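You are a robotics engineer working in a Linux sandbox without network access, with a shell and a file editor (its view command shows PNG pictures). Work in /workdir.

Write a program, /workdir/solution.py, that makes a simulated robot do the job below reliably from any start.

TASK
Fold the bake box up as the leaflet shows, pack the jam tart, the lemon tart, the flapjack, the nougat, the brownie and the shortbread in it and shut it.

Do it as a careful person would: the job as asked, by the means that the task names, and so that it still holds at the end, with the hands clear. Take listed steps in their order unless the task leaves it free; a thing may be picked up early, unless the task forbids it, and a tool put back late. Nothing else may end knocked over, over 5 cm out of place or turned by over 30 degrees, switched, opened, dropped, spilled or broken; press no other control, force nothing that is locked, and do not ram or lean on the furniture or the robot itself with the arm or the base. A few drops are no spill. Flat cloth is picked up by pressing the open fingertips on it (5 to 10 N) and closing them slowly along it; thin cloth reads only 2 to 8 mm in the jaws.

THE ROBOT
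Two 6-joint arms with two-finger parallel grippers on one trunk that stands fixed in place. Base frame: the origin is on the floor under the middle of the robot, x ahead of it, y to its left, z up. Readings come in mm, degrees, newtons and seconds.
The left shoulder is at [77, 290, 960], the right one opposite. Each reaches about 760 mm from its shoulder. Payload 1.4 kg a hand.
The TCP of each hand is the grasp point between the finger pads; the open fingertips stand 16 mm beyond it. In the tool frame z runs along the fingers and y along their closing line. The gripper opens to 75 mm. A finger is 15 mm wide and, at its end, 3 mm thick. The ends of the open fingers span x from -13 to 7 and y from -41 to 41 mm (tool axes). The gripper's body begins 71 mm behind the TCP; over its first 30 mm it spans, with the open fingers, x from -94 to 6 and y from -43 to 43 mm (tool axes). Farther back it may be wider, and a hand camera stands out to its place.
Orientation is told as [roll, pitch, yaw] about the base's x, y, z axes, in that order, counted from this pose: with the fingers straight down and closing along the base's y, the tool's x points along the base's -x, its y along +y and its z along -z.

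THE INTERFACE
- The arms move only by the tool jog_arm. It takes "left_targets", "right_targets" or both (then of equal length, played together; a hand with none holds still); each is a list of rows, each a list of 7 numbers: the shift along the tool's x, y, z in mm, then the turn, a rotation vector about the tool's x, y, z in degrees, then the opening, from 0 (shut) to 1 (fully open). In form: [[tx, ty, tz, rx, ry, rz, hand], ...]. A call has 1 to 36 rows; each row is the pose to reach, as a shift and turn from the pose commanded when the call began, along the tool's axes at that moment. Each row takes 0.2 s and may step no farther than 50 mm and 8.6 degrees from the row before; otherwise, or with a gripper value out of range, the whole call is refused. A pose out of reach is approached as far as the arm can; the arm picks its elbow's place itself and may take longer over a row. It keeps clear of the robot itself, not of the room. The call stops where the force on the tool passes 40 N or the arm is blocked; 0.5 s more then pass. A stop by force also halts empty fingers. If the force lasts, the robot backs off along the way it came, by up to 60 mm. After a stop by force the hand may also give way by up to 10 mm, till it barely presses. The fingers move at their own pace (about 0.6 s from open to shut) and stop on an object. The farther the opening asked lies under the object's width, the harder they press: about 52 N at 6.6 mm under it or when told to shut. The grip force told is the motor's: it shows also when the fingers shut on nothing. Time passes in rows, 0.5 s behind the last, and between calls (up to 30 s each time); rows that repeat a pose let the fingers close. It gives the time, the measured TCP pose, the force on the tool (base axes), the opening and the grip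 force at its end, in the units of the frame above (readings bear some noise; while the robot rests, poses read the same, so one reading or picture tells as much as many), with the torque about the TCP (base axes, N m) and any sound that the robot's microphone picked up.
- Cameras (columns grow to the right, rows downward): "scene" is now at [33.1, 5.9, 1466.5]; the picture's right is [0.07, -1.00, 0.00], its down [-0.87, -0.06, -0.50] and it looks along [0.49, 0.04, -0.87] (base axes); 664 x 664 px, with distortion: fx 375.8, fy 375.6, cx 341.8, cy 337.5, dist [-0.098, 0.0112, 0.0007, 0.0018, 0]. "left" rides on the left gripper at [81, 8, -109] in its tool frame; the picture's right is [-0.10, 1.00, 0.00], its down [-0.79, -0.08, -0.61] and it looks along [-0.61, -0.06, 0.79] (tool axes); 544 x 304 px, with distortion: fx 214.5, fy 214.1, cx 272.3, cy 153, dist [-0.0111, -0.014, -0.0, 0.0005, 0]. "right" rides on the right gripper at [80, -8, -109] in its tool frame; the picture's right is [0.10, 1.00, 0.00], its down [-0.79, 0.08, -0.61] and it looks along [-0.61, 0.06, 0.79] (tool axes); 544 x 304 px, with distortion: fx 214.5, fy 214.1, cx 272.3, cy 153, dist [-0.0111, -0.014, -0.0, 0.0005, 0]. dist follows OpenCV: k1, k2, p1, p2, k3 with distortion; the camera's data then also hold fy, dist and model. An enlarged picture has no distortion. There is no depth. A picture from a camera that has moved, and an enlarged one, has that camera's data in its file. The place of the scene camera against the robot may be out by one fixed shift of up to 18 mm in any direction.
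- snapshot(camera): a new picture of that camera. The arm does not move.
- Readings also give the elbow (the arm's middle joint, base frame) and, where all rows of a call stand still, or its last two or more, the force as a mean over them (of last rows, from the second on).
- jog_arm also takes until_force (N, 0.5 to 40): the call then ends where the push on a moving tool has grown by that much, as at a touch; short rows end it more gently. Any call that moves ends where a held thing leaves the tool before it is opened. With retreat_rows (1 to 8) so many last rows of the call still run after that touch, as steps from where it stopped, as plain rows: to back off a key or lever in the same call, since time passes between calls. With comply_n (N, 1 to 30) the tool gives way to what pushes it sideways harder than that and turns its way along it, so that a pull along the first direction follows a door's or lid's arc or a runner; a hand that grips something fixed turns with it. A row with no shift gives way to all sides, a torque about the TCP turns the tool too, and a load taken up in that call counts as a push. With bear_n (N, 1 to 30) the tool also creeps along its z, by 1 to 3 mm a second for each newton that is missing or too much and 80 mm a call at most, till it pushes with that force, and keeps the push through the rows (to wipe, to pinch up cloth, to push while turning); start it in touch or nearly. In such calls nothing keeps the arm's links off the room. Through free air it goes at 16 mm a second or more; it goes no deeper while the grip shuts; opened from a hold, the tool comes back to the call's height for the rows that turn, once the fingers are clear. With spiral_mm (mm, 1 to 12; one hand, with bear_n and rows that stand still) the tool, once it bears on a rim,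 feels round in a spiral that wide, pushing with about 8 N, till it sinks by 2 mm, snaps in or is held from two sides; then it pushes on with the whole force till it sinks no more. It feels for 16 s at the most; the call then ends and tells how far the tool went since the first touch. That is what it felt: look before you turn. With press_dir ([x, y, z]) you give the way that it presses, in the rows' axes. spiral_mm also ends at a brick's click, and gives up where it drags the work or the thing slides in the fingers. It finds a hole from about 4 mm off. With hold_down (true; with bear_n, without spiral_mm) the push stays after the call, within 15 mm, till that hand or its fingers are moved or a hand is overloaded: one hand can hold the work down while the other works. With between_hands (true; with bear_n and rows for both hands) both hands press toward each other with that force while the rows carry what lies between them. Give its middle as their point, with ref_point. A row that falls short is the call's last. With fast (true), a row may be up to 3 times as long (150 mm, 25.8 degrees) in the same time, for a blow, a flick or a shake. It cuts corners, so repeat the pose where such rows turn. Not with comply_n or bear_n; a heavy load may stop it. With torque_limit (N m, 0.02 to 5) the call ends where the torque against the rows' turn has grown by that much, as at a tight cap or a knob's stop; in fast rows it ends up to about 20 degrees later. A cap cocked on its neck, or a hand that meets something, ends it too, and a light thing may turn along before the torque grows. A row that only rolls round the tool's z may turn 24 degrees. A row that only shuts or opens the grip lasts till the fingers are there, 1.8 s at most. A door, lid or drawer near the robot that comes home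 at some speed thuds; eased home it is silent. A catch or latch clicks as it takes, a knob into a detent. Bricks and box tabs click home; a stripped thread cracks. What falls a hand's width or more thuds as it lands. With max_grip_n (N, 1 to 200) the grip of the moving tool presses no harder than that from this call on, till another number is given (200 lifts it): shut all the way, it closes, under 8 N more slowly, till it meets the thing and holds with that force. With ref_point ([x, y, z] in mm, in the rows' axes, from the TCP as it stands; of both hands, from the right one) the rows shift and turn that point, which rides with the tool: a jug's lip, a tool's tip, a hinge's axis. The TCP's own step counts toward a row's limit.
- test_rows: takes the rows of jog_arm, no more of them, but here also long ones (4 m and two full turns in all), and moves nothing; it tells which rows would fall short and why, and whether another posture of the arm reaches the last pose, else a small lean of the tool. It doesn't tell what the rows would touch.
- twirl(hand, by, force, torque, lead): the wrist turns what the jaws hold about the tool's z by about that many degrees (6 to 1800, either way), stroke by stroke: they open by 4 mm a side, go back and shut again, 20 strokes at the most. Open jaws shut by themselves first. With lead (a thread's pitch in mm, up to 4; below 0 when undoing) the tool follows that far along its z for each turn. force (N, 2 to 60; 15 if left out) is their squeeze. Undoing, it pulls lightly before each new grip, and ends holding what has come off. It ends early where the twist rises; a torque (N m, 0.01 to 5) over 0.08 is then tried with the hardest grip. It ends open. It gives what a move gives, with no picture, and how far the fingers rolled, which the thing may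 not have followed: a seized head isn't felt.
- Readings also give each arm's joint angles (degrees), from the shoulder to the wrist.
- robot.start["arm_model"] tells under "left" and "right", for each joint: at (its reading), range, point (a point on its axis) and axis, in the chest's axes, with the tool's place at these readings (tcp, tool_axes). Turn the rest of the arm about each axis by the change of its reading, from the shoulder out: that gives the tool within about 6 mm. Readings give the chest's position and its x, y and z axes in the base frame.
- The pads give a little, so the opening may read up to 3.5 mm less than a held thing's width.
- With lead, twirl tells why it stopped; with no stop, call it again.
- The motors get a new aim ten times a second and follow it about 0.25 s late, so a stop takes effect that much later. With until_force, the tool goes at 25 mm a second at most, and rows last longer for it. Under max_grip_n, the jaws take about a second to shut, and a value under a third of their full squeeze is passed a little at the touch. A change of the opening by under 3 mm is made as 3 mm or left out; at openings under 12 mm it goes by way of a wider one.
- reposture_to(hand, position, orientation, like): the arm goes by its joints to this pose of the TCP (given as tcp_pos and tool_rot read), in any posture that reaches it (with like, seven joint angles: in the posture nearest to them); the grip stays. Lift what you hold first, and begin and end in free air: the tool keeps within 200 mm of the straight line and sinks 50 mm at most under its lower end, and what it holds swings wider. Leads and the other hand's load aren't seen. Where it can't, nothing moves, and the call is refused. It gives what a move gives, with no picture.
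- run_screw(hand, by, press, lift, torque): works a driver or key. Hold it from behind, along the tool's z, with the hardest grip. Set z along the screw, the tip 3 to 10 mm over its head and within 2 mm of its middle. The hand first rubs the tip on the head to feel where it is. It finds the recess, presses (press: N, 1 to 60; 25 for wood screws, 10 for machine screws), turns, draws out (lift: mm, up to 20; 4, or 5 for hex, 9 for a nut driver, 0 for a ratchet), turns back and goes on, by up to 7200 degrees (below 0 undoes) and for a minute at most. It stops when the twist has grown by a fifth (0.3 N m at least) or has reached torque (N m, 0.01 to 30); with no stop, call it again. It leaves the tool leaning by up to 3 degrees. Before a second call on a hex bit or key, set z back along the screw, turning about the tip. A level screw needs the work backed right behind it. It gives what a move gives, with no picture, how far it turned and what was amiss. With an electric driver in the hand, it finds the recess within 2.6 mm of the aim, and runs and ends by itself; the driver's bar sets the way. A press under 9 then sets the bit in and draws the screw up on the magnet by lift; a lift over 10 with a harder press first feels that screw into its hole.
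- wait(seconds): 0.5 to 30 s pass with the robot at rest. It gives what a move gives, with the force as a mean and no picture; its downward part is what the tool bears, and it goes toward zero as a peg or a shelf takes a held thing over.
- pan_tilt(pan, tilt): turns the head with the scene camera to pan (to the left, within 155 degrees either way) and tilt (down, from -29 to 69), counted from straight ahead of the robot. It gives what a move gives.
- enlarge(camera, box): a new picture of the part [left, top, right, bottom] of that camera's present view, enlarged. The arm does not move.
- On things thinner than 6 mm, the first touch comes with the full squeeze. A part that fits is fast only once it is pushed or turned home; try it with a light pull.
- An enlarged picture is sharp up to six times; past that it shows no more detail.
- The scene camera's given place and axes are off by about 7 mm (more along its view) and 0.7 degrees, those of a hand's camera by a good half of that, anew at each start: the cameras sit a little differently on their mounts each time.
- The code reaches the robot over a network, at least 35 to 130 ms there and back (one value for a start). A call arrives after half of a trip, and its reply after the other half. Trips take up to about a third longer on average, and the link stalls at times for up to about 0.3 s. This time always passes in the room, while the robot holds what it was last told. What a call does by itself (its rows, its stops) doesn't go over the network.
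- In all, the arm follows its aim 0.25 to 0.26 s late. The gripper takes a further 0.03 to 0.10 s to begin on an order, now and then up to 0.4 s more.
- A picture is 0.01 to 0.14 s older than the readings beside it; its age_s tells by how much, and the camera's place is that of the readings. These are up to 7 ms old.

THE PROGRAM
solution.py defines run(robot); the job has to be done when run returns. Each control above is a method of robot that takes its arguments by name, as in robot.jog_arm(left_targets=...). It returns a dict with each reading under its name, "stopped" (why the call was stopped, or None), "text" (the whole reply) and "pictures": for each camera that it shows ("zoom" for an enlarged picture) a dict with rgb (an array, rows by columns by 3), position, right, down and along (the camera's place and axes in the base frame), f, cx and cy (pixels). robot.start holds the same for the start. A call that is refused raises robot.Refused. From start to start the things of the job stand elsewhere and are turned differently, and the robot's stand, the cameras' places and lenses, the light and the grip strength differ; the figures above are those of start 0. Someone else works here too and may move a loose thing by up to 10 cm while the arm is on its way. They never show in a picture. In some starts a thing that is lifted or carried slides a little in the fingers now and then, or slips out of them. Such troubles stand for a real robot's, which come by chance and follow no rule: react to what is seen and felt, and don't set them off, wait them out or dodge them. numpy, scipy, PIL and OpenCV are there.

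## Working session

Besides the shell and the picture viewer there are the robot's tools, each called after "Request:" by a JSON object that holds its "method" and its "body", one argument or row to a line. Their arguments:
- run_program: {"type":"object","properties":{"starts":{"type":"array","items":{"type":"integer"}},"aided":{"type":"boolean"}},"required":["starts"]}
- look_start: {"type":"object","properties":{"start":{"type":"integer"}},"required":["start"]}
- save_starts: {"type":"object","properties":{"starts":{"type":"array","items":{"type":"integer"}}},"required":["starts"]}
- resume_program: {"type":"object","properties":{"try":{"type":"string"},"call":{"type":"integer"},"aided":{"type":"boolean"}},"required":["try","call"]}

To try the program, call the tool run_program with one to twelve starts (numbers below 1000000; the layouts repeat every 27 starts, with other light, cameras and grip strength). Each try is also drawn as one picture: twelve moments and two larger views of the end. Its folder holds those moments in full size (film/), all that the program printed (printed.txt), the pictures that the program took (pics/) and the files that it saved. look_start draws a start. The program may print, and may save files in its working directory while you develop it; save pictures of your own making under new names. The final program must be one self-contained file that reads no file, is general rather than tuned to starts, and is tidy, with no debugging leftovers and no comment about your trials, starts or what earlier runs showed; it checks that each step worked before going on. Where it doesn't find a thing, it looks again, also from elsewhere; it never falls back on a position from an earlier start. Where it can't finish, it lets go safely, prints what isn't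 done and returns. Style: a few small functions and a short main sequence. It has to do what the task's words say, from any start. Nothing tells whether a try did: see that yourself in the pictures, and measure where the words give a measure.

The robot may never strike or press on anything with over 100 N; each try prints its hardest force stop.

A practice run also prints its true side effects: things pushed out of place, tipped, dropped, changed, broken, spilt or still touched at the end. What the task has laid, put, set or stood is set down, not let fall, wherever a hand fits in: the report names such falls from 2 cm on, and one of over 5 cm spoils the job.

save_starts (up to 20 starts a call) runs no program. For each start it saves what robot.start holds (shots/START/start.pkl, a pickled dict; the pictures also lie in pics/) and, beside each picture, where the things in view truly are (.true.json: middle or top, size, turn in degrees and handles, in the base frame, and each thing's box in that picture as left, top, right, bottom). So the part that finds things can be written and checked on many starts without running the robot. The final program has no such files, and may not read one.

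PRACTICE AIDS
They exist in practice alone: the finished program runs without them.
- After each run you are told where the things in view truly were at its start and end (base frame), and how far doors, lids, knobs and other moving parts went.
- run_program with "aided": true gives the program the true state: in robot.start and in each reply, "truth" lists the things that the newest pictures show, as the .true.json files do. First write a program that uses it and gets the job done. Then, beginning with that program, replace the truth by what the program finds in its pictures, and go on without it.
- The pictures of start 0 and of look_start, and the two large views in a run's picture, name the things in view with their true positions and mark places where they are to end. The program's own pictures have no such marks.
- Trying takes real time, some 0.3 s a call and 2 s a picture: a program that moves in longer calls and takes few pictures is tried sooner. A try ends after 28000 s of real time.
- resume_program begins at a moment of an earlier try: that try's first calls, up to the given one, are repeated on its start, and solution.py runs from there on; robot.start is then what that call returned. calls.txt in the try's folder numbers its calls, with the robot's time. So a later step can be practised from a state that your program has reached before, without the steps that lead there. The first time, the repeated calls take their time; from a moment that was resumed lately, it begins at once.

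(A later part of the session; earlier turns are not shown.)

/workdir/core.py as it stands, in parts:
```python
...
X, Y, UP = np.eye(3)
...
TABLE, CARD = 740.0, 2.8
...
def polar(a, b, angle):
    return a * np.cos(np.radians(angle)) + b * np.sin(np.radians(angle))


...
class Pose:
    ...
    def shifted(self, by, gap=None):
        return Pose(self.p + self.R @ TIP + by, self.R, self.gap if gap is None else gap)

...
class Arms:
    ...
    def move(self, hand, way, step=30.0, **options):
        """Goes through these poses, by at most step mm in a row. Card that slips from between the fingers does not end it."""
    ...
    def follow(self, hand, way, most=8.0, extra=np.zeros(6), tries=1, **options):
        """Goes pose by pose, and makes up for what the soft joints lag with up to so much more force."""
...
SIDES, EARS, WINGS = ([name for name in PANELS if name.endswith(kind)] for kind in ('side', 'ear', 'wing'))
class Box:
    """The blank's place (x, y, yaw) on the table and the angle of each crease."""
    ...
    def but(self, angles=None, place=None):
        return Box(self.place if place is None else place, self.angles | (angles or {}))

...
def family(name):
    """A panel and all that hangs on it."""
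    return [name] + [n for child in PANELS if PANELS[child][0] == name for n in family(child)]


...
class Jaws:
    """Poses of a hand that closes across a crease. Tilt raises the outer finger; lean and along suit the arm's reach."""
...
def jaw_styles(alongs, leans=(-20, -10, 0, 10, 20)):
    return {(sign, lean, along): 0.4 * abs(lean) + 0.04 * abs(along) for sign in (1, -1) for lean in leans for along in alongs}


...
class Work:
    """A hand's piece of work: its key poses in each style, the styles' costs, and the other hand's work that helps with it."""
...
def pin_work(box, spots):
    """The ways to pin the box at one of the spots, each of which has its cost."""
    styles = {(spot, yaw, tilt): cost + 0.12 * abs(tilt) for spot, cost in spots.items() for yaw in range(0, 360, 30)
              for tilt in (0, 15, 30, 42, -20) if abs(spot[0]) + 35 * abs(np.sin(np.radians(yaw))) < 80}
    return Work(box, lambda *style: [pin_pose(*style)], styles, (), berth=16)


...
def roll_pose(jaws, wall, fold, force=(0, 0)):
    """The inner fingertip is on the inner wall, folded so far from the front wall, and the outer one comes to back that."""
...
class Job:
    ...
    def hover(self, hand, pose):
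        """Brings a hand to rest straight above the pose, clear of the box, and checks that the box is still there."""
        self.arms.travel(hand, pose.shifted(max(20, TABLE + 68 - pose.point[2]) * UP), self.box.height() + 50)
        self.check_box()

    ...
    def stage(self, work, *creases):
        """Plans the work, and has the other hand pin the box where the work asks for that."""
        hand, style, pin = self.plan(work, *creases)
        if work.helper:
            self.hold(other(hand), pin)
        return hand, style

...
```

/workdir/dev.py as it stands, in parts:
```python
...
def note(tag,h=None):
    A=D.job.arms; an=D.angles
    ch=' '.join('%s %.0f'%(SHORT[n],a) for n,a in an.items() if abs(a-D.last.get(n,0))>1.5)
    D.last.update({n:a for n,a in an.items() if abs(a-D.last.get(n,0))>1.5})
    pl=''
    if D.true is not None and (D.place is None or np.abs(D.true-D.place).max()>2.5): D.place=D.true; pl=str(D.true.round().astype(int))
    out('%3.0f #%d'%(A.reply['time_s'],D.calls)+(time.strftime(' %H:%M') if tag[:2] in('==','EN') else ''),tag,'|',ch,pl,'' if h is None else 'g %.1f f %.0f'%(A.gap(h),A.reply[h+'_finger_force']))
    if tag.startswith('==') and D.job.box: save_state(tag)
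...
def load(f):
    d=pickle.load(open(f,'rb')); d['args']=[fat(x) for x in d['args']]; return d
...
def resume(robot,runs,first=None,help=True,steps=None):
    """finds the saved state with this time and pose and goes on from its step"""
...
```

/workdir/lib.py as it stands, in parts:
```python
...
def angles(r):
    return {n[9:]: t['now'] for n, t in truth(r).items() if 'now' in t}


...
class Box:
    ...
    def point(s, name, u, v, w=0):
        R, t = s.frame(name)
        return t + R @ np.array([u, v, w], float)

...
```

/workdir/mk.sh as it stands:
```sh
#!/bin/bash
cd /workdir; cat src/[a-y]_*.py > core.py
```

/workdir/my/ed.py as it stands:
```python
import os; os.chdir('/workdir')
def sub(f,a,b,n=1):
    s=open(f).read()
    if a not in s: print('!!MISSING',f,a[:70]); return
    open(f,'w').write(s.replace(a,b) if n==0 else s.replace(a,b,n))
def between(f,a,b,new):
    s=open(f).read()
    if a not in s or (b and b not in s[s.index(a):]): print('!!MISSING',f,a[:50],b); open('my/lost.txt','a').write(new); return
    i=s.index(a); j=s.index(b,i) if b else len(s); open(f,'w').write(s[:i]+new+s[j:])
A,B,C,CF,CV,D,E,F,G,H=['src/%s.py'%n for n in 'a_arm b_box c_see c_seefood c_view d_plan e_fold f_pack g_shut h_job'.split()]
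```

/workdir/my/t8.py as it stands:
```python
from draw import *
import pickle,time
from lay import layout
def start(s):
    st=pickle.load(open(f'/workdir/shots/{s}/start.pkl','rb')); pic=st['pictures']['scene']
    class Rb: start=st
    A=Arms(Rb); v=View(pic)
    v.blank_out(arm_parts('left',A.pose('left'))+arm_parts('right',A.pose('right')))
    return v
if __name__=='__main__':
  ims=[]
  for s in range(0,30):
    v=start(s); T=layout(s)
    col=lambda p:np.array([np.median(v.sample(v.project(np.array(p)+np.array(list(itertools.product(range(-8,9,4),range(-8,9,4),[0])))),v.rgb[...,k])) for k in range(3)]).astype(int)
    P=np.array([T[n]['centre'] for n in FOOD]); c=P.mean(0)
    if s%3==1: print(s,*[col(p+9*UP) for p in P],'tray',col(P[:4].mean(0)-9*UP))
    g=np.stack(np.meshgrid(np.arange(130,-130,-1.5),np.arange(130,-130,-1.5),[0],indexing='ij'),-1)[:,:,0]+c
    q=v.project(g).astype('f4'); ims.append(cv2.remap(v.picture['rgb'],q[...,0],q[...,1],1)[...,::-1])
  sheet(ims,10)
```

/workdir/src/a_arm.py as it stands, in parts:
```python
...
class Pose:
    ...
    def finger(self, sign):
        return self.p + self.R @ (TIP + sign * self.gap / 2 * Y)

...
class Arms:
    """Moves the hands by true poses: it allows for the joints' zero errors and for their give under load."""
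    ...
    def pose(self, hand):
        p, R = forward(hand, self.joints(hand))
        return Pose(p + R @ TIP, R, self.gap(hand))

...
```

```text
truly, parts that move: bake box left front ear turns from 90 (shut) to 0 (open) degrees: -0 at the start, -27.9 to 168 on the way, 89.6 at the end; bake box inner wall turns from 90 (shut) to 0 (open) degrees: 0 at the start, -2.9 to 111.1 on the way, 98.2 at the end; bake box wall top turns from 90 (shut) to 0 (open) degrees: -0 at the start, -0.1 to 93.8 on the way, 80.9 at the end; bake box front wall turns from 90 (shut) to 0 (open) degrees: -0 at the start, -0.1 to 90.5 on the way, 89.5 at the end; bake box left side turns from 90 (shut) to 0 (open) degrees: 0 at the start, 0 to 146.6 on the way, 89.1 at the end; bake box right front ear turns from 90 (shut) to 0 (open) degrees: -0 at the start, -58.8 to 135.2 on the way, 89.6 at the end; bake box right side turns from 90 (shut) to 0 (open) degrees: 0 at the start, 0 to 157.8 on the way, 90.9 at the end; bake box left back ear turns from 90 (shut) to 0 (open) degrees: 0 at the start, -27.9 to 154.2 on the way, 89.4 at the end

start 86: the program ran to its end; ended at 2543 s after 1118 calls; force stops 0; side effects: bake nougat broken; picture: runs/071_start86/film.png
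truly, at the start (base frame, mm): bake box middle [499.0, 241.0, 741.0], turned -39.0 degrees; jam tart middle [486.0, -157.0, 752.0], turned -21.0 degrees; bake box inside top [500.0, 243.0, 743.0], turned -39.0 degrees; lemon tart middle [555.0, -190.0, 752.0], turned -33.0 degrees; flapjack middle [520.0, -89.0, 753.0], turned -22.0 degrees; nougat middle [588.0, -123.0, 754.0], turned -29.0 degrees; brownie middle [553.0, -22.0, 754.0], turned -18.0 degrees; shortbread middle [621.0, -56.0, 752.0], turned -31.0 degrees; bake box left front ear middle [345.0, 234.0, 741.0], turned to -0.0 degrees (shut 90.0, open 0.0); bake box inner wall middle [402.0, 122.0, 741.0], turned to 0.0 degrees (shut 90.0, open 0.0); bake box wall top middle [419.0, 143.0, 741.0], turned to -0.0 degrees (shut 90.0, open 0.0); bake box front wall middle [436.0, 164.0, 741.0], turned to -0.0 degrees (shut 90.0, open 0.0); bake box left side middle [409.0, 314.0, 741.0], turned to 0.0 degrees (shut 90.0, open 0.0); bake box right front ear middle [524.0, 89.0, 741.0], turned to -0.0 degrees (shut 90.0, open 0.0); bake box right side middle [588.0, 169.0, 741.0], turned to 0.0 degrees (shut 90.0, open 0.0); bake box left back ear middle [472.0, 391.0, 741.0], turned to 0.0 degrees (shut 90.0, open 0.0)
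truly, at the end (base frame, mm): bake box middle [401.0, 78.0, 741.0], turned -3.0 degrees; bake box inside top [401.0, 79.0, 743.0], turned -3.0 degrees; brownie middle [446.0, 42.0, 753.0], turned -5.0 degrees; shortbread middle [403.0, 46.0, 751.0], turned -95.0 degrees; bake box left back ear middle [340.0, 154.0, 765.0], turned to 89.4 degrees (shut 90.0, open 0.0)
truly, parts that move: bake box left front ear turns from 90 (shut) to 0 (open) degrees: -0 at the start, -27.7 to 149.1 on the way, 89.6 at the end; bake box inner wall turns from 90 (shut) to 0 (open) degrees: 0 at the start, 0 to 108.8 on the way, 98 at the end; bake box wall top turns from 90 (shut) to 0 (open) degrees: -0 at the start, -0 to 98.8 on the way, 81.1 at the end; bake box front wall turns from 90 (shut) to 0 (open) degrees: -0 at the start, -0.5 to 90.6 on the way, 89.5 at the end; bake box left side turns from 90 (shut) to 0 (open) degrees: 0 at the start, 0 to 146.1 on the way, 89.6 at the end; bake box right front ear turns from 90 (shut) to 0 (open) degrees: -0 at the start, -50.7 to 151.2 on the way, 89.6 at the end; bake box right side turns from 90 (shut) to 0 (open) degrees: 0 at the start, 0 to 155.2 on the way, 88.8 at the end; bake box left back ear turns from 90 (shut) to 0 (open) degrees: 0 at the start, -27.7 to 152.5 on the way, 89.4 at the end

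start 90: the program ran to its end; ended at 1297 s after 610 calls; force stops 0; side effects: none; picture: runs/071_start90/film.png
truly, at the start (base frame, mm): bake box middle [374.0, 188.0, 741.0], turned -71.0 degrees; jam tart middle [424.0, -38.0, 752.0], turned -85.0 degrees; bake box inside top [376.0, 189.0, 743.0], turned -71.0 degrees; lemon tart middle [424.0, -114.0, 752.0], turned -97.0 degrees; flapjack middle [499.0, -38.0, 753.0], turned -86.0 degrees; nougat middle [499.0, -114.0, 754.0], turned -93.0 degrees; brownie middle [574.0, -37.0, 754.0], turned -82.0 degrees; shortbread middle [574.0, -113.0, 752.0], turned -95.0 degrees; bake box inner wall middle [228.0, 139.0, 741.0], turned to -0.0 degrees (shut 90.0, open 0.0); bake box wall top middle [254.0, 148.0, 741.0], turned to -0.0 degrees (shut 90.0, open 0.0); bake box right front ear middle [314.0, 46.0, 741.0], turned to -0.0 degrees (shut 90.0, open 0.0); bake box front wall middle [279.0, 156.0, 741.0], turned to -0.0 degrees (shut 90.0, open 0.0); bake box right side middle [411.0, 79.0, 741.0], turned to 0.0 degrees (shut 90.0, open 0.0); bake box left front ear middle [240.0, 264.0, 741.0], turned to -0.0 degrees (shut 90.0, open 0.0); baking tray middle [499.0, -76.0, 744.0], turned -90.0 degrees; bake box left side middle [337.0, 297.0, 741.0], turned to 0.0 degrees (shut 90.0, open 0.0)
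truly, at the end (base frame, mm): bake box middle [330.0, 145.0, 742.0], turned 0.0 degrees; jam tart middle [424.0, -38.0, 752.0], turned -85.0 degrees; bake box inside top [330.0, 147.0, 743.0], turned 0.0 degrees; lemon tart middle [424.0, -114.0, 752.0], turned -97.0 degrees; flapjack middle [499.0, -38.0, 753.0], turned -86.0 degrees; nougat middle [499.0, -114.0, 754.0], turned -93.0 degrees; brownie middle [574.0, -37.0, 754.0], turned -82.0 degrees; shortbread middle [574.0, -113.0, 752.0], turned -95.0 degrees; bake box lid flap middle [330.0, 431.0, 742.0], turned to 0.9 degrees (shut 90.0, open 0.0); bake box left lid wing middle [225.0, 343.0, 742.0], turned to 0.1 degrees (shut 90.0, open 0.0); bake box lid middle [330.0, 340.0, 741.0], turned to -0.0 degrees (shut 90.0, open 0.0); bake box right lid wing middle [435.0, 343.0, 742.0], turned to 0.2 degrees (shut 90.0, open 0.0); bake box left back ear middle [265.0, 219.0, 766.0], turned to 87.0 degrees (shut 90.0, open 0.0); bake box back wall middle [330.0, 245.0, 742.0], turned to -0.0 degrees (shut 90.0, open 0.0); bake box right back ear middle [395.0, 218.0, 764.0], turned to 90.1 degrees (shut 90.0, open 0.0); bake box left side middle [238.0, 145.0, 765.0], turned to 88.8 degrees (shut 90.0, open 0.0)
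truly, parts that move: bake box inner wall turns from 90 (shut) to 0 (open) degrees: -0 at the start, -0 to 133.7 on the way, 78 at the end; bake box wall top turns from 90 (shut) to 0 (open) degrees: -0 at the start, -0 to 58.5 on the way, 31.1 at the end; bake box right front ear turns from 90 (shut) to 0 (open) degrees: -0 at the start, -77.4 to 151.4 on the way, 89.4 at the end; bake box front wall turns from 90 (shut) to 0 (open) degrees: -0 at the start, -0.3 to 90.7 on the way, 52.4 at the end; bake box right side turns from 90 (shut) to 0 (open) degrees: 0 at the start, 0 to 160.8 on the way, 91.5 at the end; bake box left front ear turns from 90 (shut) to 0 (open) degrees: -0 at the start, -36 to 149.8 on the way, 88.5 at the end; bake box left side turns from 90 (shut) to 0 (open) degrees: 0 at the start, 0 to 149.7 on the way, 88.8 at the end; bake box left back ear turns from 90 (shut) to 0 (open) degrees: 0 at the start, -36.3 to 148.8 on the way, 87 at the end
Not done from this step on: lock front (the tabs do not click home)

start 94: the program ran to its end; ended at 1305 s after 609 calls; force stops 1, the hardest at 40 N; side effects: none; picture: runs/071_start94/film.png
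truly, at the start (base frame, mm): bake box middle [485.0, 149.0, 741.0], turned -37.0 degrees; jam tart middle [536.0, -289.0, 752.0], turned 41.0 degrees; bake box inside top [486.0, 151.0, 743.0], turned -37.0 degrees; lemon tart middle [597.0, -244.0, 752.0], turned 29.0 degrees; flapjack middle [491.0, -229.0, 753.0], turned 40.0 degrees; nougat middle [553.0, -183.0, 754.0], turned 33.0 degrees; brownie middle [447.0, -168.0, 754.0], turned 44.0 degrees; shortbread middle [508.0, -123.0, 752.0], turned 31.0 degrees; bake box left front ear middle [331.0, 137.0, 741.0], turned to -0.0 degrees (shut 90.0, open 0.0); bake box inner wall middle [392.0, 27.0, 741.0], turned to 0.0 degrees (shut 90.0, open 0.0); bake box wall top middle [408.0, 48.0, 741.0], turned to -0.0 degrees (shut 90.0, open 0.0); bake box front wall middle [424.0, 69.0, 741.0], turned to -0.0 degrees (shut 90.0, open 0.0); bake box left side middle [393.0, 219.0, 741.0], turned to 0.0 degrees (shut 90.0, open 0.0); bake box right front ear middle [514.0, -2.0, 741.0], turned to -0.0 degrees (shut 90.0, open 0.0); bake box left back ear middle [454.0, 298.0, 741.0], turned to 0.0 degrees (shut 90.0, open 0.0); bake box right side middle [576.0, 80.0, 741.0], turned to 0.0 degrees (shut 90.0, open 0.0)
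truly, at the end (base frame, mm): bake box middle [393.0, 131.0, 742.0], turned -18.0 degrees; jam tart middle [536.0, -289.0, 752.0], turned 41.0 degrees; bake box inside top [394.0, 133.0, 743.0], turned -18.0 degrees; lemon tart middle [597.0, -244.0, 752.0], turned 29.0 degrees; flapjack middle [491.0, -229.0, 753.0], turned 40.0 degrees; nougat middle [553.0, -183.0, 754.0], turned 33.0 degrees; brownie middle [447.0, -168.0, 754.0], turned 44.0 degrees; shortbread middle [508.0, -123.0, 752.0], turned 31.0 degrees; bake box left lid wing middle [354.0, 352.0, 742.0], turned to 0.1 degrees (shut 90.0, open 0.0); bake box lid flap middle [481.0, 403.0, 742.0], turned to 0.1 degrees (shut 90.0, open 0.0); bake box left back ear middle [352.0, 221.0, 767.0], turned to 89.6 degrees (shut 90.0, open 0.0); bake box lid middle [453.0, 317.0, 741.0], turned to 0.0 degrees (shut 90.0, open 0.0); bake box left side middle [304.0, 159.0, 765.0], turned to 85.6 degrees (shut 90.0, open 0.0); bake box back wall middle [424.0, 226.0, 742.0], turned to -0.0 degrees (shut 90.0, open 0.0); baking tray middle [522.0, -206.0, 744.0], turned 36.0 degrees
truly, parts that move: bake box left front ear turns from 90 (shut) to 0 (open) degrees: -0 at the start, -22.1 to 151.2 on the way, 86.7 at the end; bake box inner wall turns from 90 (shut) to 0 (open) degrees: 0 at the start, -2.9 to 87.7 on the way, 47.3 at the end; bake box wall top turns from 90 (shut) to 0 (open) degrees: -0 at the start, -0 to 97.6 on the way, 57.4 at the end; bake box front wall turns from 90 (shut) to 0 (open) degrees: -0 at the start, -0.1 to 90.9 on the way, 52.5 at the end; bake box left side turns from 90 (shut) to 0 (open) degrees: 0 at the start, 0 to 144 on the way, 85.6 at the end; bake box right front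 ear turns from 90 (shut) to 0 (open) degrees: -0 at the start, -43.1 to 147.7 on the way, 87.8 at the end; bake box left back ear turns from 90 (shut) to 0 (open) degrees: 0 at the start, -22.1 to 154.2 on the way, 89.6 at the end; bake box right side turns from 90 (shut) to 0 (open) degrees: 0 at the start, 0 to 150.8 on the way, 88.9 at the end
Not done from this step on: lock front (the inner wall does not go down)

start 95: the program ran to its end; ended at 1233 s after 567 calls; force stops 1, the hardest at 47 N; side effects: none; picture: runs/071_start95/film.png
truly, at the start (base frame, mm): bake box middle [415.0, 113.0, 741.0], turned -61.0 degrees; jam tart middle [591.0, -198.0, 752.0], turned 150.0 degrees; bake box inside top [416.0, 114.0, 743.0], turned -61.0 degrees; lemon tart middle [529.0, -154.0, 752.0], turned 138.0 degrees; flapjack middle [548.0, -260.0, 753.0], turned 149.0 degrees; nougat middle [485.0, -216.0, 754.0], turned 142.0 degrees; brownie middle [504.0, -321.0, 754.0], turned 153.0 degrees; shortbread middle [442.0, -277.0, 752.0], turned 140.0 degrees; bake box inner wall middle [281.0, 39.0, 741.0], turned to 0.0 degrees (shut 90.0, open 0.0); bake box wall top middle [304.0, 52.0, 741.0], turned to -0.0 degrees (shut 90.0, open 0.0); bake box front wall middle [327.0, 65.0, 741.0], turned to -0.0 degrees (shut 90.0, open 0.0); bake box left front ear middle [270.0, 164.0, 741.0], turned to -0.0 degrees (shut 90.0, open 0.0); bake box right front ear middle [381.0, -37.0, 741.0], turned to -0.0 degrees (shut 90.0, open 0.0); bake box left side middle [359.0, 214.0, 741.0], turned to 0.0 degrees (shut 90.0, open 0.0); bake box right side middle [471.0, 13.0, 741.0], turned to 0.0 degrees (shut 90.0, open 0.0); baking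 tray middle [516.0, -238.0, 744.0], turned 145.0 degrees
truly, at the end (base frame, mm): bake box middle [412.0, 149.0, 742.0], turned -15.0 degrees; jam tart middle [591.0, -198.0, 752.0], turned 150.0 degrees; bake box inside top [413.0, 151.0, 743.0], turned -15.0 degrees; lemon tart middle [529.0, -154.0, 752.0], turned 138.0 degrees; flapjack middle [548.0, -260.0, 753.0], turned 149.0 degrees; nougat middle [485.0, -216.0, 754.0], turned 142.0 degrees; brownie middle [504.0, -321.0, 754.0], turned 153.0 degrees; shortbread middle [442.0, -277.0, 752.0], turned 140.0 degrees; bake box left lid wing middle [361.0, 367.0, 742.0], turned to 0.1 degrees (shut 90.0, open 0.0); bake box lid flap middle [485.0, 426.0, 742.0], turned to 0.1 degrees (shut 90.0, open 0.0); bake box left back ear middle [368.0, 238.0, 765.0], turned to 87.2 degrees (shut 90.0, open 0.0); bake box lid middle [462.0, 338.0, 741.0], turned to -0.0 degrees (shut 90.0, open 0.0); bake box back wall middle [438.0, 246.0, 742.0], turned to -0.0 degrees (shut 90.0, open 0.0); bake box left side middle [323.0, 172.0, 765.0], turned to 88.9 degrees (shut 90.0, open 0.0); baking tray middle [516.0, -238.0, 744.0], turned 145.0 degrees; bake box right lid wing middle [564.0, 314.0, 742.0], turned to 0.1 degrees (shut 90.0, open 0.0)
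truly, parts that move: bake box inner wall turns from 90 (shut) to 0 (open) degrees: 0 at the start, -1.7 to 110.9 on the way, 64.6 at the end; bake box wall top turns from 90 (shut) to 0 (open) degrees: -0 at the start, -0.1 to 97.7 on the way, 49.1 at the end; bake box front wall turns from 90 (shut) to 0 (open) degrees: -0 at the start, -0 to 90.6 on the way, 51.8 at the end; bake box left front ear turns from 90 (shut) to 0 (open) degrees: -0 at the start, -35.6 to 155.9 on the way, 92.7 at the end; bake box right front ear turns from 90 (shut) to 0 (open) degrees: -0 at the start, -51.8 to 155.2 on the way, 92 at the end; bake box left side turns from 90 (shut) to 0 (open) degrees: 0 at the start, 0 to 150.6 on the way, 88.9 at the end; bake box right side turns from 90 (shut) to 0 (open) degrees: 0 at the start, 0 to 155.6 on the way, 90.3 at the end; bake box left back ear turns from 90 (shut) to 0 (open) degrees: 0 at the start, -36.1 to 149.2 on the way, 87.2 at the end
Not done from this step on: lock front (the tabs do not click home)

start 96: the program ran to its end; ended at 1209 s after 566 calls; force stops 1, the hardest at 40 N; side effects: none; picture: runs/071_start96/film.png
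truly, at the start (base frame, mm): bake box middle [397.0, 143.0, 741.0], turned -72.0 degrees; jam tart middle [355.0, -163.0, 752.0], turned -58.0 degrees; bake box inside top [399.0, 144.0, 743.0], turned -72.0 degrees; lemon tart middle [389.0, -231.0, 752.0], turned -70.0 degrees; flapjack middle [421.0, -129.0, 753.0], turned -59.0 degrees; nougat middle [456.0, -196.0, 754.0], turned -66.0 degrees; brownie middle [488.0, -94.0, 754.0], turned -55.0 degrees; shortbread middle [523.0, -162.0, 752.0], turned -68.0 degrees; bake box front wall middle [302.0, 112.0, 741.0], turned to -0.0 degrees (shut 90.0, open 0.0); bake box wall top middle [276.0, 103.0, 741.0], turned to -0.0 degrees (shut 90.0, open 0.0); bake box inner wall middle [251.0, 95.0, 741.0], turned to 0.0 degrees (shut 90.0, open 0.0); baking tray middle [439.0, -162.0, 744.0], turned -63.0 degrees; bake box left front ear middle [264.0, 220.0, 741.0], turned to -0.0 degrees (shut 90.0, open 0.0); bake box right front ear middle [336.0, 2.0, 741.0], turned to -0.0 degrees (shut 90.0, open 0.0); bake box left side middle [361.0, 252.0, 741.0], turned to 0.0 degrees (shut 90.0, open 0.0); bake box right side middle [433.0, 34.0, 741.0], turned to 0.0 degrees (shut 90.0, open 0.0)
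truly, at the end (base frame, mm): bake box middle [405.0, 108.0, 742.0], turned -15.0 degrees; jam tart middle [355.0, -163.0, 752.0], turned -58.0 degrees; bake box inside top [405.0, 110.0, 743.0], turned -15.0 degrees; lemon tart middle [389.0, -231.0, 752.0], turned -70.0 degrees; flapjack middle [421.0, -129.0, 753.0], turned -59.0 degrees; nougat middle [456.0, -196.0, 754.0], turned -66.0 degrees; brownie middle [488.0, -94.0, 754.0], turned -55.0 degrees; shortbread middle [523.0, -162.0, 752.0], turned -68.0 degrees; bake box left lid wing middle [356.0, 327.0, 742.0], turned to 0.6 degrees (shut 90.0, open 0.0); bake box lid flap middle [481.0, 384.0, 742.0], turned to 1.3 degrees (shut 90.0, open 0.0); bake box lid middle [457.0, 296.0, 741.0], turned to -0.0 degrees (shut 90.0, open 0.0); bake box left back ear middle [360.0, 197.0, 767.0], turned to 88.2 degrees (shut 90.0, open 0.0); baking tray middle [439.0, -162.0, 744.0], turned -63.0 degrees; bake box back wall middle [432.0, 205.0, 742.0], turned to 0.0 degrees (shut 90.0, open 0.0); bake box left side middle [315.0, 133.0, 765.0], turned to 86.5 degrees (shut 90.0, open 0.0)
truly, parts that move: bake box front wall turns from 90 (shut) to 0 (open) degrees: -0 at the start, -0 to 90.6 on the way, 51.6 at the end; bake box wall top turns from 90 (shut) to 0 (open) degrees: -0 at the start, -0.2 to 98.2 on the way, 52.2 at the end; bake box inner wall turns from 90 (shut) to 0 (open) degrees: 0 at the start, -6.9 to 110.2 on the way, 60.6 at the end; bake box left front ear turns from 90 (shut) to 0 (open) degrees: -0 at the start, -24.1 to 157 on the way, 89.5 at the end; bake box right front ear turns from 90 (shut) to 0 (open) degrees: -0 at the start, -26 to 135.6 on the way, 84.7 at the end; bake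 box left side turns from 90 (shut) to 0 (open) degrees: 0 at the start, 0 to 144.8 on the way, 86.5 at the end; bake box right side turns from 90 (shut) to 0 (open) degrees: 0 at the start, 0 to 147.5 on the way, 86.7 at the end; bake box left back ear turns from 90 (shut) to 0 (open) degrees: 0 at the start, -24.1 to 151.4 on the way, 88.2 at the end
Not done from this step on: lock front (the tabs do not click home)
```

```bash
cd /workdir; for s in 33 83 90 94 95 96; do echo "--- $s"; awk '/== lock_front/{f=1} f' runs/071_start$s/log.txt | grep -v -e ' plan ' -e 'press 2 ' -e 'press 16' -e 'press 23' -e '==' -e slid | sed 's/^ *[0-9]* //; s/  */ /g; s/\[ /[/g' | head -17 | cut -c1-100; done
```

```text
--- 33
#476 s39 0.89 [0 0 0] !WT=31 !RFE=81 | 
#502 STOP stopped in row 1 (right hand): the held thing left the tool; the commanded pose is now the
#506 STOP stopped in row 1 (right hand): the held thing left the tool; the commanded pose is now the
#512 rolled | WT 98 IW 26 [434 150 -17 0] g 18.5 f 7
#513 squeezed 38.9 | WT 96 IW 62 g 10.9 f 52
#515 squeezed 13.0 | WT 88 IW 75 [434 147 -17 0] g 18.5 f 44
#517 loose | FW 52 WT 57 IW 41 [430 140 -17 0] g 68.6 f 0
#517 TROUBLE the inner wall does not go down | 
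#527 s40 0.87 [-1 0 -1] FW=52 WT=81 !IW=11 | 
#549 STOP stopped in row 1 (right hand): the held thing left the tool; the commanded pose is now the
#551 STOP stopped in row 1 (right hand): the held thing left the tool; the commanded pose is now the
#557 STOP stopped in row 1 (right hand): the held thing left the tool; the commanded pose is now the
#560 STOP stopped in row 1 (right hand): the held thing left the tool; the commanded pose is now the
#562 STOP stopped in row 1 (right hand): the held thing left the tool; the commanded pose is now the
#564 rolled | g 16.8 f 3
#565 squeezed 28.0 | WT 78 IW 90 [437 148 -17 0] g 12.9 f 48
#567 squeezed 2.8 | BW -2 FW 90 WT 72 IW 108 [438 144 -18 1] g 8.7 f 41
--- 83
#407 s31 0.92 [1 0 0] !WT=33 | 
#432 STOP stopped in row 1 (right hand): the held thing left the tool; the commanded pose is now the
#439 STOP stopped in row 1 (right hand): the held thing left the tool; the commanded pose is now the
#441 STOP stopped in row 4 (right hand): the held thing left the tool; the commanded pose is now the
#443 rolled | FW 89 WT 97 IW 58 [388 139 -13 0] g 17.8 f 3
#444 squeezed 28.0 | WT 81 IW 86 [391 148 -13 0] g 13.0 f 47
#446 squeezed 0.6 | WT 70 IW 110 [390 142 -13 0] g 8.9 f 18
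#448 loose | FW 52 WT 55 IW 61 RFE 88 g 28.6 f 0
#456 s32 0.89 [1 1 0] FW=49 !WT=13 !IW=87 | 
#462 press 9 [-1.7 -0.3 -1.3] | 
#465 press 29 [-4.8 0.9 -6.8] | LFE 98 WT 46 IW 76 RFE 94 
#470 press 9 [-1.6 2.4 -1. ] | WT 56 IW 67 
#473 press 29 [-4.6 3.3 -6.5] | LFE 101 WT 45 IW 78 RFE 94 
#478 press 9 [-1.6 -0.4 -1.4] | 
#481 press 29 [-4.1 1.4 -6.8] | LFE 99 WT 49 IW 74 RFE 92 
#482 TROUBLE the tabs do not click home | LFE 92 LS 86 WT 52 IW 61 RFE 88 
#489 s33 0.90 [1 1 0] FW=52 WT=56 !LFE=12 !RFE=16 | 
--- 90
#403 s31 0.88 [2 2 0] !FW=34 !WT=18 !IW=29 | 
#413 s32 0.88 [0 1 0] !FW=37 !WT=14 | 
#437 STOP stopped in row 1 (right hand): the held thing left the tool; the commanded pose is now the
#439 STOP stopped in row 3 (right hand): the held thing left the tool; the commanded pose is now the
#442 rolled | [327 186 0 0] g 17.2 f 2
#443 squeezed 29.5 | IW 129 WT 38 g 11.1 f 41
#445 squeezed 1.6 | IW 128 WT 40 [327 179 0 0] g 16.0 f 44
#447 loose | IW 78 WT 19 FW 52 g 65.9 f 0
#447 TROUBLE the inner wall does not go down | 
#457 s33 0.88 [0 1 0] FW=47 WT=76 !IW=24 !LFE=102 | 
#474 STOP stopped in row 1 (right hand): the held thing left the tool; the commanded pose is now the
#480 STOP stopped in row 1 (right hand): the held thing left the tool; the commanded pose is now the
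#482 STOP stopped in row 1 (right hand): the held thing left the tool; the commanded pose is now the
#488 rolled | IW 128 WT 28 FW 90 g 16.8 f 3
#489 squeezed 29.2 | WT 45 g 9.4 f 42
#491 squeezed 1.8 | IW 121 WT 58 [332 179 0 0] g 8.8 f 34
#493 loose | IW 118 WT 36 BW 8 LID 13 [330 170 0 21] g 28.8 f 2
--- 94
#425 s33 0.93 [0 1 0] !WT=34 !IW=9 | 
#472 rolled | LFE 97 WT 96 FW 91 RFE 97 g 17.7 f 1
#473 squeezed 47.5 | LFE 93 RFE 93 g 1.2 f 0
#475 squeezed 46.1 | g 1.2 f 2
#477 loose | LFE 88 IW 5 WT 65 FW 68 RFE 88 g 21.4 f 0
#477 TROUBLE the inner wall does not go down | 
#486 s34 0.92 [0 1 0] !FW=53 !WT=59 | 
#507 STOP stopped in row 1 (right hand): the held thing left the tool; the commanded pose is now the
#518 STOP stopped in row 1 (right hand): the held thing left the tool; the commanded pose is now the
#522 STOP stopped in row 1 (right hand): the held thing left the tool; the commanded pose is now the
#525 STOP stopped in row 2 (right hand): the held thing left the tool; the commanded pose is now the
#527 rolled | [398 138 -18 0] g 17.7 f 11
#528 squeezed 26.8 | IW 79 WT 85 [400 145 -18 0] g 14.7 f 42
#529 STOP stopped in row 6 (right hand): the force on the tool passed its limit at 40 N (the reading
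#529 TROUBLE the right arm was stopped: stopped in row 6 (right hand): the force on the tool passed 
#540 s35 0.86 [0 1 0] !FW=52 !WT=86 !IW=10 !LFE=103 RFE=89 | IW 69 WT 76 [393 131 -18 0] 
#599 rolled | LFE 112 IW 43 WT 68 FW 82 g 17.2 f 0
--- 95
#398 s30 0.90 [0 0 0] !WT=28 !IW=13 | 
#424 STOP stopped in row 1 (right hand): the held thing left the tool; the commanded pose is now the
#427 STOP stopped in row 3 (right hand): the held thing left the tool; the commanded pose is now the
#429 STOP stopped in row 5 (right hand): the held thing left the tool; the commanded pose is now the
#431 STOP stopped in row 2 (right hand): the held thing left the tool; the commanded pose is now the
#433 STOP stopped in row 2 (right hand): the held thing left the tool; the commanded pose is now the
#437 rolled | IW 46 [407 154 -13 0] g 18.3 f 4
#438 squeezed 43.7 | IW 80 FW 88 g 9.6 f 44
#440 squeezed 12.6 | IW 92 [407 150 -13 0] g 15.3 f 33
#442 loose | IW 50 WT 54 FW 52 [404 142 -14 0] g 65.4 f 0
#442 TROUBLE the inner wall does not go down | 
#452 s31 0.87 [0 0 0] FW=50 !WT=85 !IW=6 | 
#471 STOP stopped in row 1 (right hand): the held thing left the tool; the commanded pose is now the
#474 STOP stopped in row 1 (right hand): the held thing left the tool; the commanded pose is now the
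#478 STOP stopped in row 1 (right hand): the held thing left the tool; the commanded pose is now the
#480 STOP stopped in row 1 (right hand): the held thing left the tool; the commanded pose is now the
#482 STOP stopped in row 1 (right hand): the held thing left the tool; the commanded pose is now the
--- 96
#371 s28 0.92 [0 0 0] WT=30 | FW 44 RFE 83 RS 87 
#393 STOP stopped in row 1 (right hand): the held thing left the tool; the commanded pose is now the
#397 STOP stopped in row 1 (right hand): the held thing left the tool; the commanded pose is now the
#401 STOP stopped in row 1 (right hand): the held thing left the tool; the commanded pose is now the
#405 STOP stopped in row 1 (right hand): the held thing left the tool; the commanded pose is now the
#409 rolled | WT 96 IW 62 [400 130 -16 1] g 19.6 f 19
#410 squeezed 21.6 | WT 81 IW 86 [403 139 -16 1] g 15.0 f 49
#411 STOP stopped in row 5 (right hand): the force on the tool passed its limit at 40 N (the reading
#411 TROUBLE the right arm was stopped: stopped in row 5 (right hand): the force on the tool passed 
#422 s29 0.89 [1 0 0] !FW=51 !WT=87 !IW=-1 RFE=94 | FW 86 WT 74 IW 61 [406 118 -15 0] 
#481 rolled | FW 88 WT 71 IW 35 LFE 116 g 17.5 f 0
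#482 squeezed 46.6 | g 1.8 f 0
#484 squeezed 44.5 | IW 37 LFE 113 g 1.0 f 1
#486 loose | FW 52 WT 57 IW 46 LFE 89 g 20.6 f 0
#486 TROUBLE the inner wall does not go down | 
#495 s30 0.90 [1 1 0] FW=47 !WT=24 !IW=86 !RFE=12 | 
#519 STOP stopped in row 1 (right hand): the held thing left the tool; the commanded pose is now the
```

```bash
cd /workdir; cat > my/rl.py <<'EOF'
import sys; sys.path.insert(0,'/workdir')
from dev import *
def trace(run,s):
    f=open('/workdir/runs/%03d_start%d/trace.bin'%(run,s),'rb'); an={}; rd={}
    zero=pickle.load(open('/workdir/runs/%03d_start%d/fixed.state'%(run,s),'rb'))['zero']
    off=pickle.load(open(sorted(glob.glob('/workdir/runs/%03d_start%d/0*.state'%(run,s)))[0],'rb'))['off']
    while True:
        try: n,name,r,a,true,food=pickle.load(f)
        except EOFError: return
        an.update(a); rd.update(r); A=Arms.__new__(Arms); A.reply=rd; A.zero=zero
        yield n,name,A,Box(true[:3]+off,an),true,food
def tips(A,h,box,name='front wall'):
    p=A.pose(h); J=Jaws(box,name,1,0,0); t=sorted([((J.foot-p.finger(k))@J.out,p.finger(k)[2]-TABLE) for k in(1,-1)])
    return np.array(t).ravel(), np.degrees(np.arcsin(p.R[:,2]@-J.out))
if __name__=='__main__':
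    run,s,a,b=map(int,sys.argv[1:5]); h=sys.argv[5]; step=int(sys.argv[6]) if len(sys.argv)>6 else 1
    for n,name,A,box,true,food in trace(run,s):
        if a<=n<=b and name=='jog_arm' and (n%step==0 or A.reply['stopped']):
            t,tilt=tips(A,h,box)
            print(n,'o %.0f,%.0f i %.0f,%.0f'%tuple(t),'t%.0f f%.0f'%(tilt,A.reply[h+'_finger_force']),'|',*('%.0f'%box.angles[k] for k in('front wall','wall top','inner wall')),'S'*bool(A.reply['stopped']))
EOF
for a in "33 486 516" "95 410 440" "94 436 466"; do echo $a; python3 my/rl.py 71 $a right 2 | paste -sd';' ; done; for s in 37 38 53 81 85 86; do echo "--- $s"; awk '/== lock_front/{f=1} /lid wing/{f=0} f' runs/071_start$s/log.txt | grep -e rolled -e squeezed -e loose -e click -e TROUB -A0 --no-group-separator | sed 's/^ *[0-9]* //; s/  */ /g; s/\[[^]]*\]//g' | cut -c1-60 | paste -sd';'; grep -A1 click runs/071_start$s/log.txt | grep press | cut -c1-70;  done
```

```text
33 486 516
486 o -39,52 i -21,74 t50 f0 | 58 40 4 ;488 o -19,46 i 3,72 t49 f0 | 74 46 5 ;490 o -14,19 i 17,52 t47 f1 | 76 80 10 ;492 o -11,24 i 19,57 t48 f0 | 78 74 10 ;494 o -10,20 i 22,56 t49 f0 | 82 72 10 ;496 o -7,21 i 27,55 t45 f0 | 87 70 9 ;498 o -2,26 i 30,47 t33 f0 | 90 80 11 ;500 o -2,27 i 26,38 t22 f2 | 90 97 13 ;502 o -2,32 i 22,37 t11 f6 | 90 98 25 S;504 o -2,33 i 22,40 t17 f5 | 90 97 19 ;506 o -3,40 i 18,43 t10 f4 | 88 96 17 S;508 o -7,39 i 14,42 t8 f3 | 87 95 16 ;510 o -6,38 i 13,39 t3 f7 | 88 98 26 ;512 o -5,38 i 13,39 t3 f7 | 88 98 26 ;514 o -3,10 i 17,11 t3 f30 | 89 95 65 ;516 o -3,7 i 22,8 t2 f1 | 88 87 73 
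95 410 440
410 o -17,46 i 3,70 t49 f0 | 74 47 6 ;412 o -14,20 i 17,53 t47 f2 | 74 81 11 ;414 o -11,24 i 19,57 t48 f1 | 76 77 11 ;416 o -9,20 i 23,56 t49 f1 | 80 76 10 ;418 o -5,20 i 28,54 t45 f1 | 86 73 10 ;420 o -2,26 i 30,47 t33 f0 | 91 81 11 ;422 o -1,28 i 29,41 t22 f0 | 90 93 14 ;424 o -2,30 i 22,35 t10 f4 | 88 96 38 S;426 o -4,35 i 17,40 t13 f3 | 85 79 52 ;427 o -5,38 i 16,42 t11 f3 | 84 80 49 S;429 o -5,39 i 16,43 t11 f4 | 84 79 47 S;431 o -5,41 i 15,43 t7 f4 | 84 78 50 S;433 o -7,44 i 13,47 t7 f1 | 82 78 42 S;436 o -10,43 i 9,43 t2 f6 | 82 77 46 ;438 o -3,43 i 6,44 t3 f44 | 88 79 80 ;440 o -1,12 i 14,13 t3 f33 | 89 77 92 
94 436 466
436 o -15,48 i 6,74 t50 f0 | 63 61 6 ;438 o -1,51 i 23,81 t51 f0 | 80 59 4 ;440 o 6,47 i 33,82 t53 f0 | 91 67 4 ;442 o 5,46 i 31,80 t53 f0 | 91 69 4 ;444 o 6,44 i 35,81 t53 f0 | 91 82 4 ;446 o 7,44 i 37,80 t49 f0 | 91 84 4 ;448 o 7,44 i 38,80 t49 f0 | 91 86 4 ;450 o 9,45 i 39,72 t42 f0 | 91 88 3 ;452 o 9,45 i 39,67 t36 f0 | 91 90 3 ;454 o 9,45 i 39,67 t36 f0 | 91 92 2 ;456 o 9,45 i 39,62 t30 f0 | 91 94 2 ;458 o 10,45 i 38,58 t25 f0 | 91 96 2 ;460 o 10,45 i 38,57 t25 f0 | 91 96 2 ;462 o 10,45 i 36,54 t19 f0 | 91 97 2 ;464 o 11,46 i 34,52 t14 f0 | 91 97 2 ;466 o 11,46 i 34,51 t14 f0 | 91 97 2 
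--- 37
#480 rolled | LFE 90 IW 8 WT 96 FW 91 RFE 90 g 17.8 f 1;#481 squeezed 47.9 | g 1.3 f 0;#483 squeezed 46.1 | IW 10 g 1.5 f 0;#485 loose | LFE 88 WT 64 FW 63 g 21.0 f 0;#485 TROUBLE the inner wall does not go down | ;#532 rolled | IW 84 WT 74 g 17.9 f 2;#533 squeezed 31.0 | IW 111 WT 69 FW 90 BW -2  g 8.8 f 28;heard: click, click;#535 squeezed 3.8 | IW 97 WT 84  g 8.5 f 52;#537 loose | BW -0 g 28.6 f 0
--- 38
#459 rolled | IW 39 WT 99 FW 90 g 18.1 f 8;#460 squeezed 34.1 | IW 60 g 12.8 f 51;#462 squeezed 6.3 | IW 106 WT 74 g 8.8 f 32;#464 loose | IW 100 WT 79 g 28.8 f 0;heard: click, click
1134 #476   press 2 [-1.6 -1.4  4.6] |   
--- 53
#479 rolled | WT 87 IW 34 FW 85  g 20.5 f 12;#480 squeezed 41.7 | WT 97 IW 61 FW 89 g 9.9 f 42;#482 squeezed 14.9 | WT 88 IW 76 g 18.3 f 42;#484 loose | WT 56 IW 41 FW 50 LFE 84  g 68.6 f 0;#484 TROUBLE the inner wall does not go down | ;#525 rolled | WT 87 IW 66 BW -0  g 16.3 f 4;#526 squeezed 34.4 | IW 77 g 12.3 f 46;#528 squeezed 2.1 | WT 72 IW 108 g 8.6 f 44;#530 loose | WT 70  g 29.0 f 0;#564 TROUBLE the tabs do not click home | ;#607 rolled | g 16.9 f 2;#608 squeezed 27.6 | WT 70 IW 110 FW 90  g 8.8 f 36;heard: click, click;#610 squeezed 0.8 | WT 81 IW 99  g 8.8 f 24;#612 loose | g 28.8 f 0
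--- 81
#420 rolled | IW 57 WT 98 FW 90 RFE 90 g 18.8 f 8;#421 squeezed 28.4 | IW 68 WT 92 g 16.4 f 42;#422 TROUBLE the right arm was stopped: stopped in row 6 (ri;#492 rolled | LFE 90 IW 62 WT 97 FW 89 g 18.6 f 0;#493 squeezed 25.5 | IW 53 WT 94 g 0.8 f 0;#495 squeezed 3.7 | IW 59 WT 96 g 1.8 f 0;#497 loose | IW 36 WT 58 FW 52 RFE 88 g 21.6 f 0;#497 TROUBLE the inner wall does not go down | ;#536 rolled | g 17.8 f 3;#537 squeezed 30.1 | IW 74 WT 88 g 14.2 f 52;#539 squeezed 4.6 | IW 106 WT 75 FW 90 BW -3 g 8.6 f 38;#541 loose | IW 100 WT 79 BW -0 g 28.6 f 0;heard: click, click
1172 #554   press 2 [-1.5 -0.9  1.7] |   
--- 85
#493 rolled | IW 70 WT 91 FW 89 g 16.8 f 4;#494 squeezed 28.2 | IW 81 WT 84 g 14.4 f 40;#496 squeezed 3.5 | IW 109 WT 71 LID 2 BW -4 g 8.6 f 32;#498 loose | BW -1  g 28.9 f 0;#532 TROUBLE the tabs do not click home | ;#564 rolled | LFE 91 IW 87 FW 90 g 17.9 f 4;#565 squeezed 29.5 | LFE 90 IW 111 WT 69 g 8.6 f 32;#567 squeezed 3.1 | IW 105 WT 75 g 8.6 f 32;#569 loose | IW 103 g 28.9 f 0;heard: click, click
1346 #582   press 9 [-1.7 -0.6  0.4] | IW 98 WT 81 LS 89  
--- 86
#496 rolled | LFE 91 IW 8 WT 97 FW 91 RFE 92 g 17.3 f 0;#497 squeezed 47.8 | RFE 90 g 1.2 f 0;#499 squeezed 46.0 | IW 10 g 2.6 f 0;#501 loose | LFE 86 IW 8 WT 62 FW 59 g 22.6 f 0;#501 TROUBLE the inner wall does not go down | ;#504 TROUBLE the right arm was stopped: its way is out of re;#557 rolled | IW 86 WT 80 BW 2  g 16.5 f 4;#558 squeezed 23.2 | IW 105 WT 70  g 11.1 f 39;#560 squeezed 3.3 | IW 108 FW 90 BW -2 g 8.5 f 47;#562 loose | IW 102 WT 77 BW -0  g 28.6 f 0;heard: click, click
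1304 #575   press 2 [-2.5 -0.3  1.3] | IW 98 WT 81  
```

```bash
cd /workdir; cp -r src my/src_v8; cat > my/e2.py <<'EOF'
from ed import *
between(E,'def roll_pose','def press_tabs','''def roll_pose(jaws, wall, fold, force=(0, 0), play=7):
    """The inner fingertip is on the inner wall, which is folded so far from the front wall. The outer one has this play."""
    links = (47.2, wall), (6.7, wall + min(fold, 95)), (26, wall + fold), (CARD / 2, wall + fold - 90)
    tip = CARD / 2 * Y + sum(length * polar(-X, Y, angle) for length, angle in links)
    chord = tip - 26 * polar(-X, Y, wall) + (CARD / 2 + play) * X
    return jaws(*tip[:2], -min(np.degrees(np.arctan2(chord[1], chord[0])), 50), np.linalg.norm(chord), force)


def roll_way(box, jaws):
    """The front wall is stood up first. Only then is the inner wall rolled down, or it would push the ears away."""
    rest, fold = box.angles['front wall'], min(box.bend('wall top'), 120)
    way = [roll_pose(jaws, rest - 10, fold - 12)]
    for wall, bend, force in np.linspace((rest, fold, 0), (88, max(fold, 50), 4), 6):
        way.append(roll_pose(jaws, wall, bend, force * polar(-Y, X, wall + 30)[:2]))
    for bend in np.linspace(bend, 142, 10)[1:]:
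        way.append(roll_pose(jaws, 90, bend, (np.interp(bend, [100, 142], [3.5, -2]), np.interp(bend, [50, 80, 110], [2, 5, 12]))))
    return way


def roll_work(box):
    def keys(box, *style):
        jaws = Jaws(box, 'front wall', *style)
        return [*roll_way(box, jaws)[::5], jaws(8, 15, 9, 10)]
    pins = {(u, v): abs(v - 100) / 40 for v in (100, 45, 160) for u in (0, -40, 40)}
    return Work(box, keys, jaw_styles((-16, 0, 16)), family('front wall') + EARS[::2], pin_work(box, pins))


def roll_front(job):
    """Rolls the inner wall down over the ears, squeezes its tabs along the floor and drags them down into their slots."""
    arms = job.arms
    hand, style = job.stage(roll_work(job.box), 'front wall', 'wall top')
    jaws = Jaws(job.box, 'front wall', *style)
    way = roll_way(job.box, jaws)
    job.hover(hand, way[0].shifted(10 * UP + 15 * jaws.out))
    arms.follow(hand, way, 8, tries=3)
    note('  rolled', hand)
    way = [roll_pose(jaws, 90, fold, (1, force), play) for fold, force, play in np.linspace((142, 13, 3), (160, 5, -1), 8)]
    for _ in range(3):
        way += [jaws(-CARD / 2, 26, tilt, 9.5, (1, 2), finger=1, squeeze=8) for tilt in (4, 0, -4, -8, -11, -11, -11, -8, -5, -2, 0, 0)]
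        arms.move(hand, way, max_grip_n=60)
        note('  squeezed %.1f' % (arms.pose(hand).point[2] - TABLE), hand)
        way, height = [], arms.pose(hand).point[2] - TABLE
        arms.move(hand, [jaws(-CARD / 2, height - 4, tilt, 9.5, (1, 14), finger=1, squeeze=8) for tilt in (0, 0, 3, 6, 9, 9, 9, 9)], max_grip_n=12)
        note('  dragged %.1f' % (arms.pose(hand).point[2] - TABLE), hand)
        if arms.clicks >= 2:
            break
    loose = jaws(3.2, 24, 0, 30 if arms.clicks >= 2 else 72, finger=0)
    arms.move(hand, [loose] * 4 + [loose.shifted(55 * UP)], 12)
    note('  loose', hand)
    job.box = job.box.but(dict.fromkeys(family('front wall'), 90))


''')
EOF
PYTHONPATH=my python3 my/e2.py; ./mk.sh; for s in 33 83 94 90; do grep -m1 '== lock_front' runs/071_start$s/log.txt; done
cat > solution.py <<'EOF'
import sys; sys.path.insert(0,'/workdir')
import dev, core
from core import *
core.TRIES=1
def run(robot): dev.resume(robot,[71],steps=lambda job:[(roll_front,),(dev.stop,)])
EOF
cd my; python3 dry.py 6 | grep -A1 lock_front | cut -c1-200
```

```text
1107 #466 21:31 == lock_front () |   
967 #397 21:30 == lock_front () |   
1020 #415 21:31 == lock_front () |   
941 #393 21:29 == lock_front () |   
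lock_front ["plan -14 -> 21 (array([-60., -40.,  50.]), 'right', ('right side', -1, 30))", 'plan 21 right (-1, 10, 0) ((40, 160), 330, 0)', 'plan 25 left (270, 0) None'] [399. 104.  -8.] low 6 room 64
RLW ['plan 25 left (1, 0, 0) None', 'plan 25 left (1, 0, 0) None'] [399. 104.  -8.] low 11 room 470 
```

Request:
{"method": "resume_program", "body": {
  "try": "071_start33",
  "call": 466,
  "aided": true
}}

```text
start 33: the program ran to its end; ended at 1183 s after 41 calls; force stops 1, the hardest at 40 N; side effects: bake box back is still touched; bake box lid is still touched; picture: runs/072_start33/film.png
truly, at the start (base frame, mm): bake box middle [559.0, 244.0, 741.0], turned 32.0 degrees; jam tart middle [459.0, -244.0, 752.0], turned -14.0 degrees; bake box inside top [558.0, 246.0, 743.0], turned 32.0 degrees; lemon tart middle [531.0, -269.0, 752.0], turned -26.0 degrees; flapjack middle [484.0, -174.0, 753.0], turned -15.0 degrees; nougat middle [555.0, -199.0, 754.0], turned -22.0 degrees; brownie middle [508.0, -103.0, 754.0], turned -11.0 degrees; shortbread middle [580.0, -128.0, 752.0], turned -24.0 degrees; bake box left side middle [462.0, 183.0, 741.0], turned to 0.0 degrees (shut 90.0, open 0.0); bake box left back ear middle [409.0, 267.0, 741.0], turned to 0.0 degrees (shut 90.0, open 0.0); bake box left front ear middle [517.0, 96.0, 741.0], turned to -0.0 degrees (shut 90.0, open 0.0); bake box left lid wing middle [364.0, 356.0, 741.0], turned to 0.0 degrees (shut 90.0, open 0.0); bake box back wall middle [505.0, 329.0, 741.0], turned to -0.0 degrees (shut 90.0, open 0.0); bake box front wall middle [613.0, 160.0, 741.0], turned to -0.0 degrees (shut 90.0, open 0.0); bake box wall top middle [627.0, 137.0, 741.0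], turned to -0.0 degrees (shut 90.0, open 0.0); bake box inner wall middle [641.0, 115.0, 741.0], turned to 0.0 degrees (shut 90.0, open 0.0)
truly, at the end (base frame, mm): bake box middle [421.0, 131.0, 743.0], turned -7.0 degrees; jam tart middle [459.0, -244.0, 752.0], turned -14.0 degrees; bake box inside top [421.0, 133.0, 744.0], turned -7.0 degrees; lemon tart middle [531.0, -269.0, 752.0], turned -26.0 degrees; flapjack middle [484.0, -174.0, 753.0], turned -15.0 degrees; nougat middle [555.0, -199.0, 754.0], turned -22.0 degrees; brownie middle [508.0, -103.0, 754.0], turned -11.0 degrees; shortbread middle [580.0, -128.0, 752.0], turned -24.0 degrees; bake box wall top middle [412.0, 57.0, 789.0], turned to 79.6 degrees (shut 90.0, open 0.0); bake box lid middle [444.0, 325.0, 741.0], turned to 2.5 degrees (shut 90.0, open 0.0); bake box inner wall middle [413.0, 61.0, 767.0], turned to 99.4 degrees (shut 90.0, open 0.0); bake box front wall middle [412.0, 54.0, 765.0], turned to 89.5 degrees (shut 90.0, open 0.0); bake box back wall middle [433.0, 230.0, 742.0], turned to -3.2 degrees (shut 90.0, open 0.0); bake box right lid wing middle [548.0, 315.0, 742.0], turned to 0.5 degrees (shut 90.0, open 0.0); bake box left front ear middle [350.0, 65.0, 765.0], turned to 89.6 degrees (shut 90.0, open 0.0); bake box right back ear middle [494.0, 197.0, 766.0], turned to 87.9 degrees (shut 90.0, open 0.0)
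truly, parts that move: bake box left side turns from 90 (shut) to 0 (open) degrees: 0 at the start, 0 to 155.6 on the way, 88.9 at the end; bake box left back ear turns from 90 (shut) to 0 (open) degrees: 0 at the start, -52.6 to 151.1 on the way, 87.6 at the end; bake box left front ear turns from 90 (shut) to 0 (open) degrees: -0 at the start, -52.2 to 151.8 on the way, 89.6 at the end; bake box left lid wing turns from 90 (shut) to 0 (open) degrees: 0 at the start, 0 to 0.2 on the way, 0.2 at the end; bake box back wall turns from 90 (shut) to 0 (open) degrees: -0 at the start, -5.9 to 1.1 on the way, -3.2 at the end; bake box front wall turns from 90 (shut) to 0 (open) degrees: -0 at the start, -0.1 to 90.5 on the way, 89.5 at the end; bake box wall top turns from 90 (shut) to 0 (open) degrees: -0 at the start, -0 to 97.9 on the way, 79.6 at the end; bake box inner wall turns from 90 (shut) to 0 (open) degrees: 0 at the start, -2.8 to 105.3 on the way, 99.4 at the end
```

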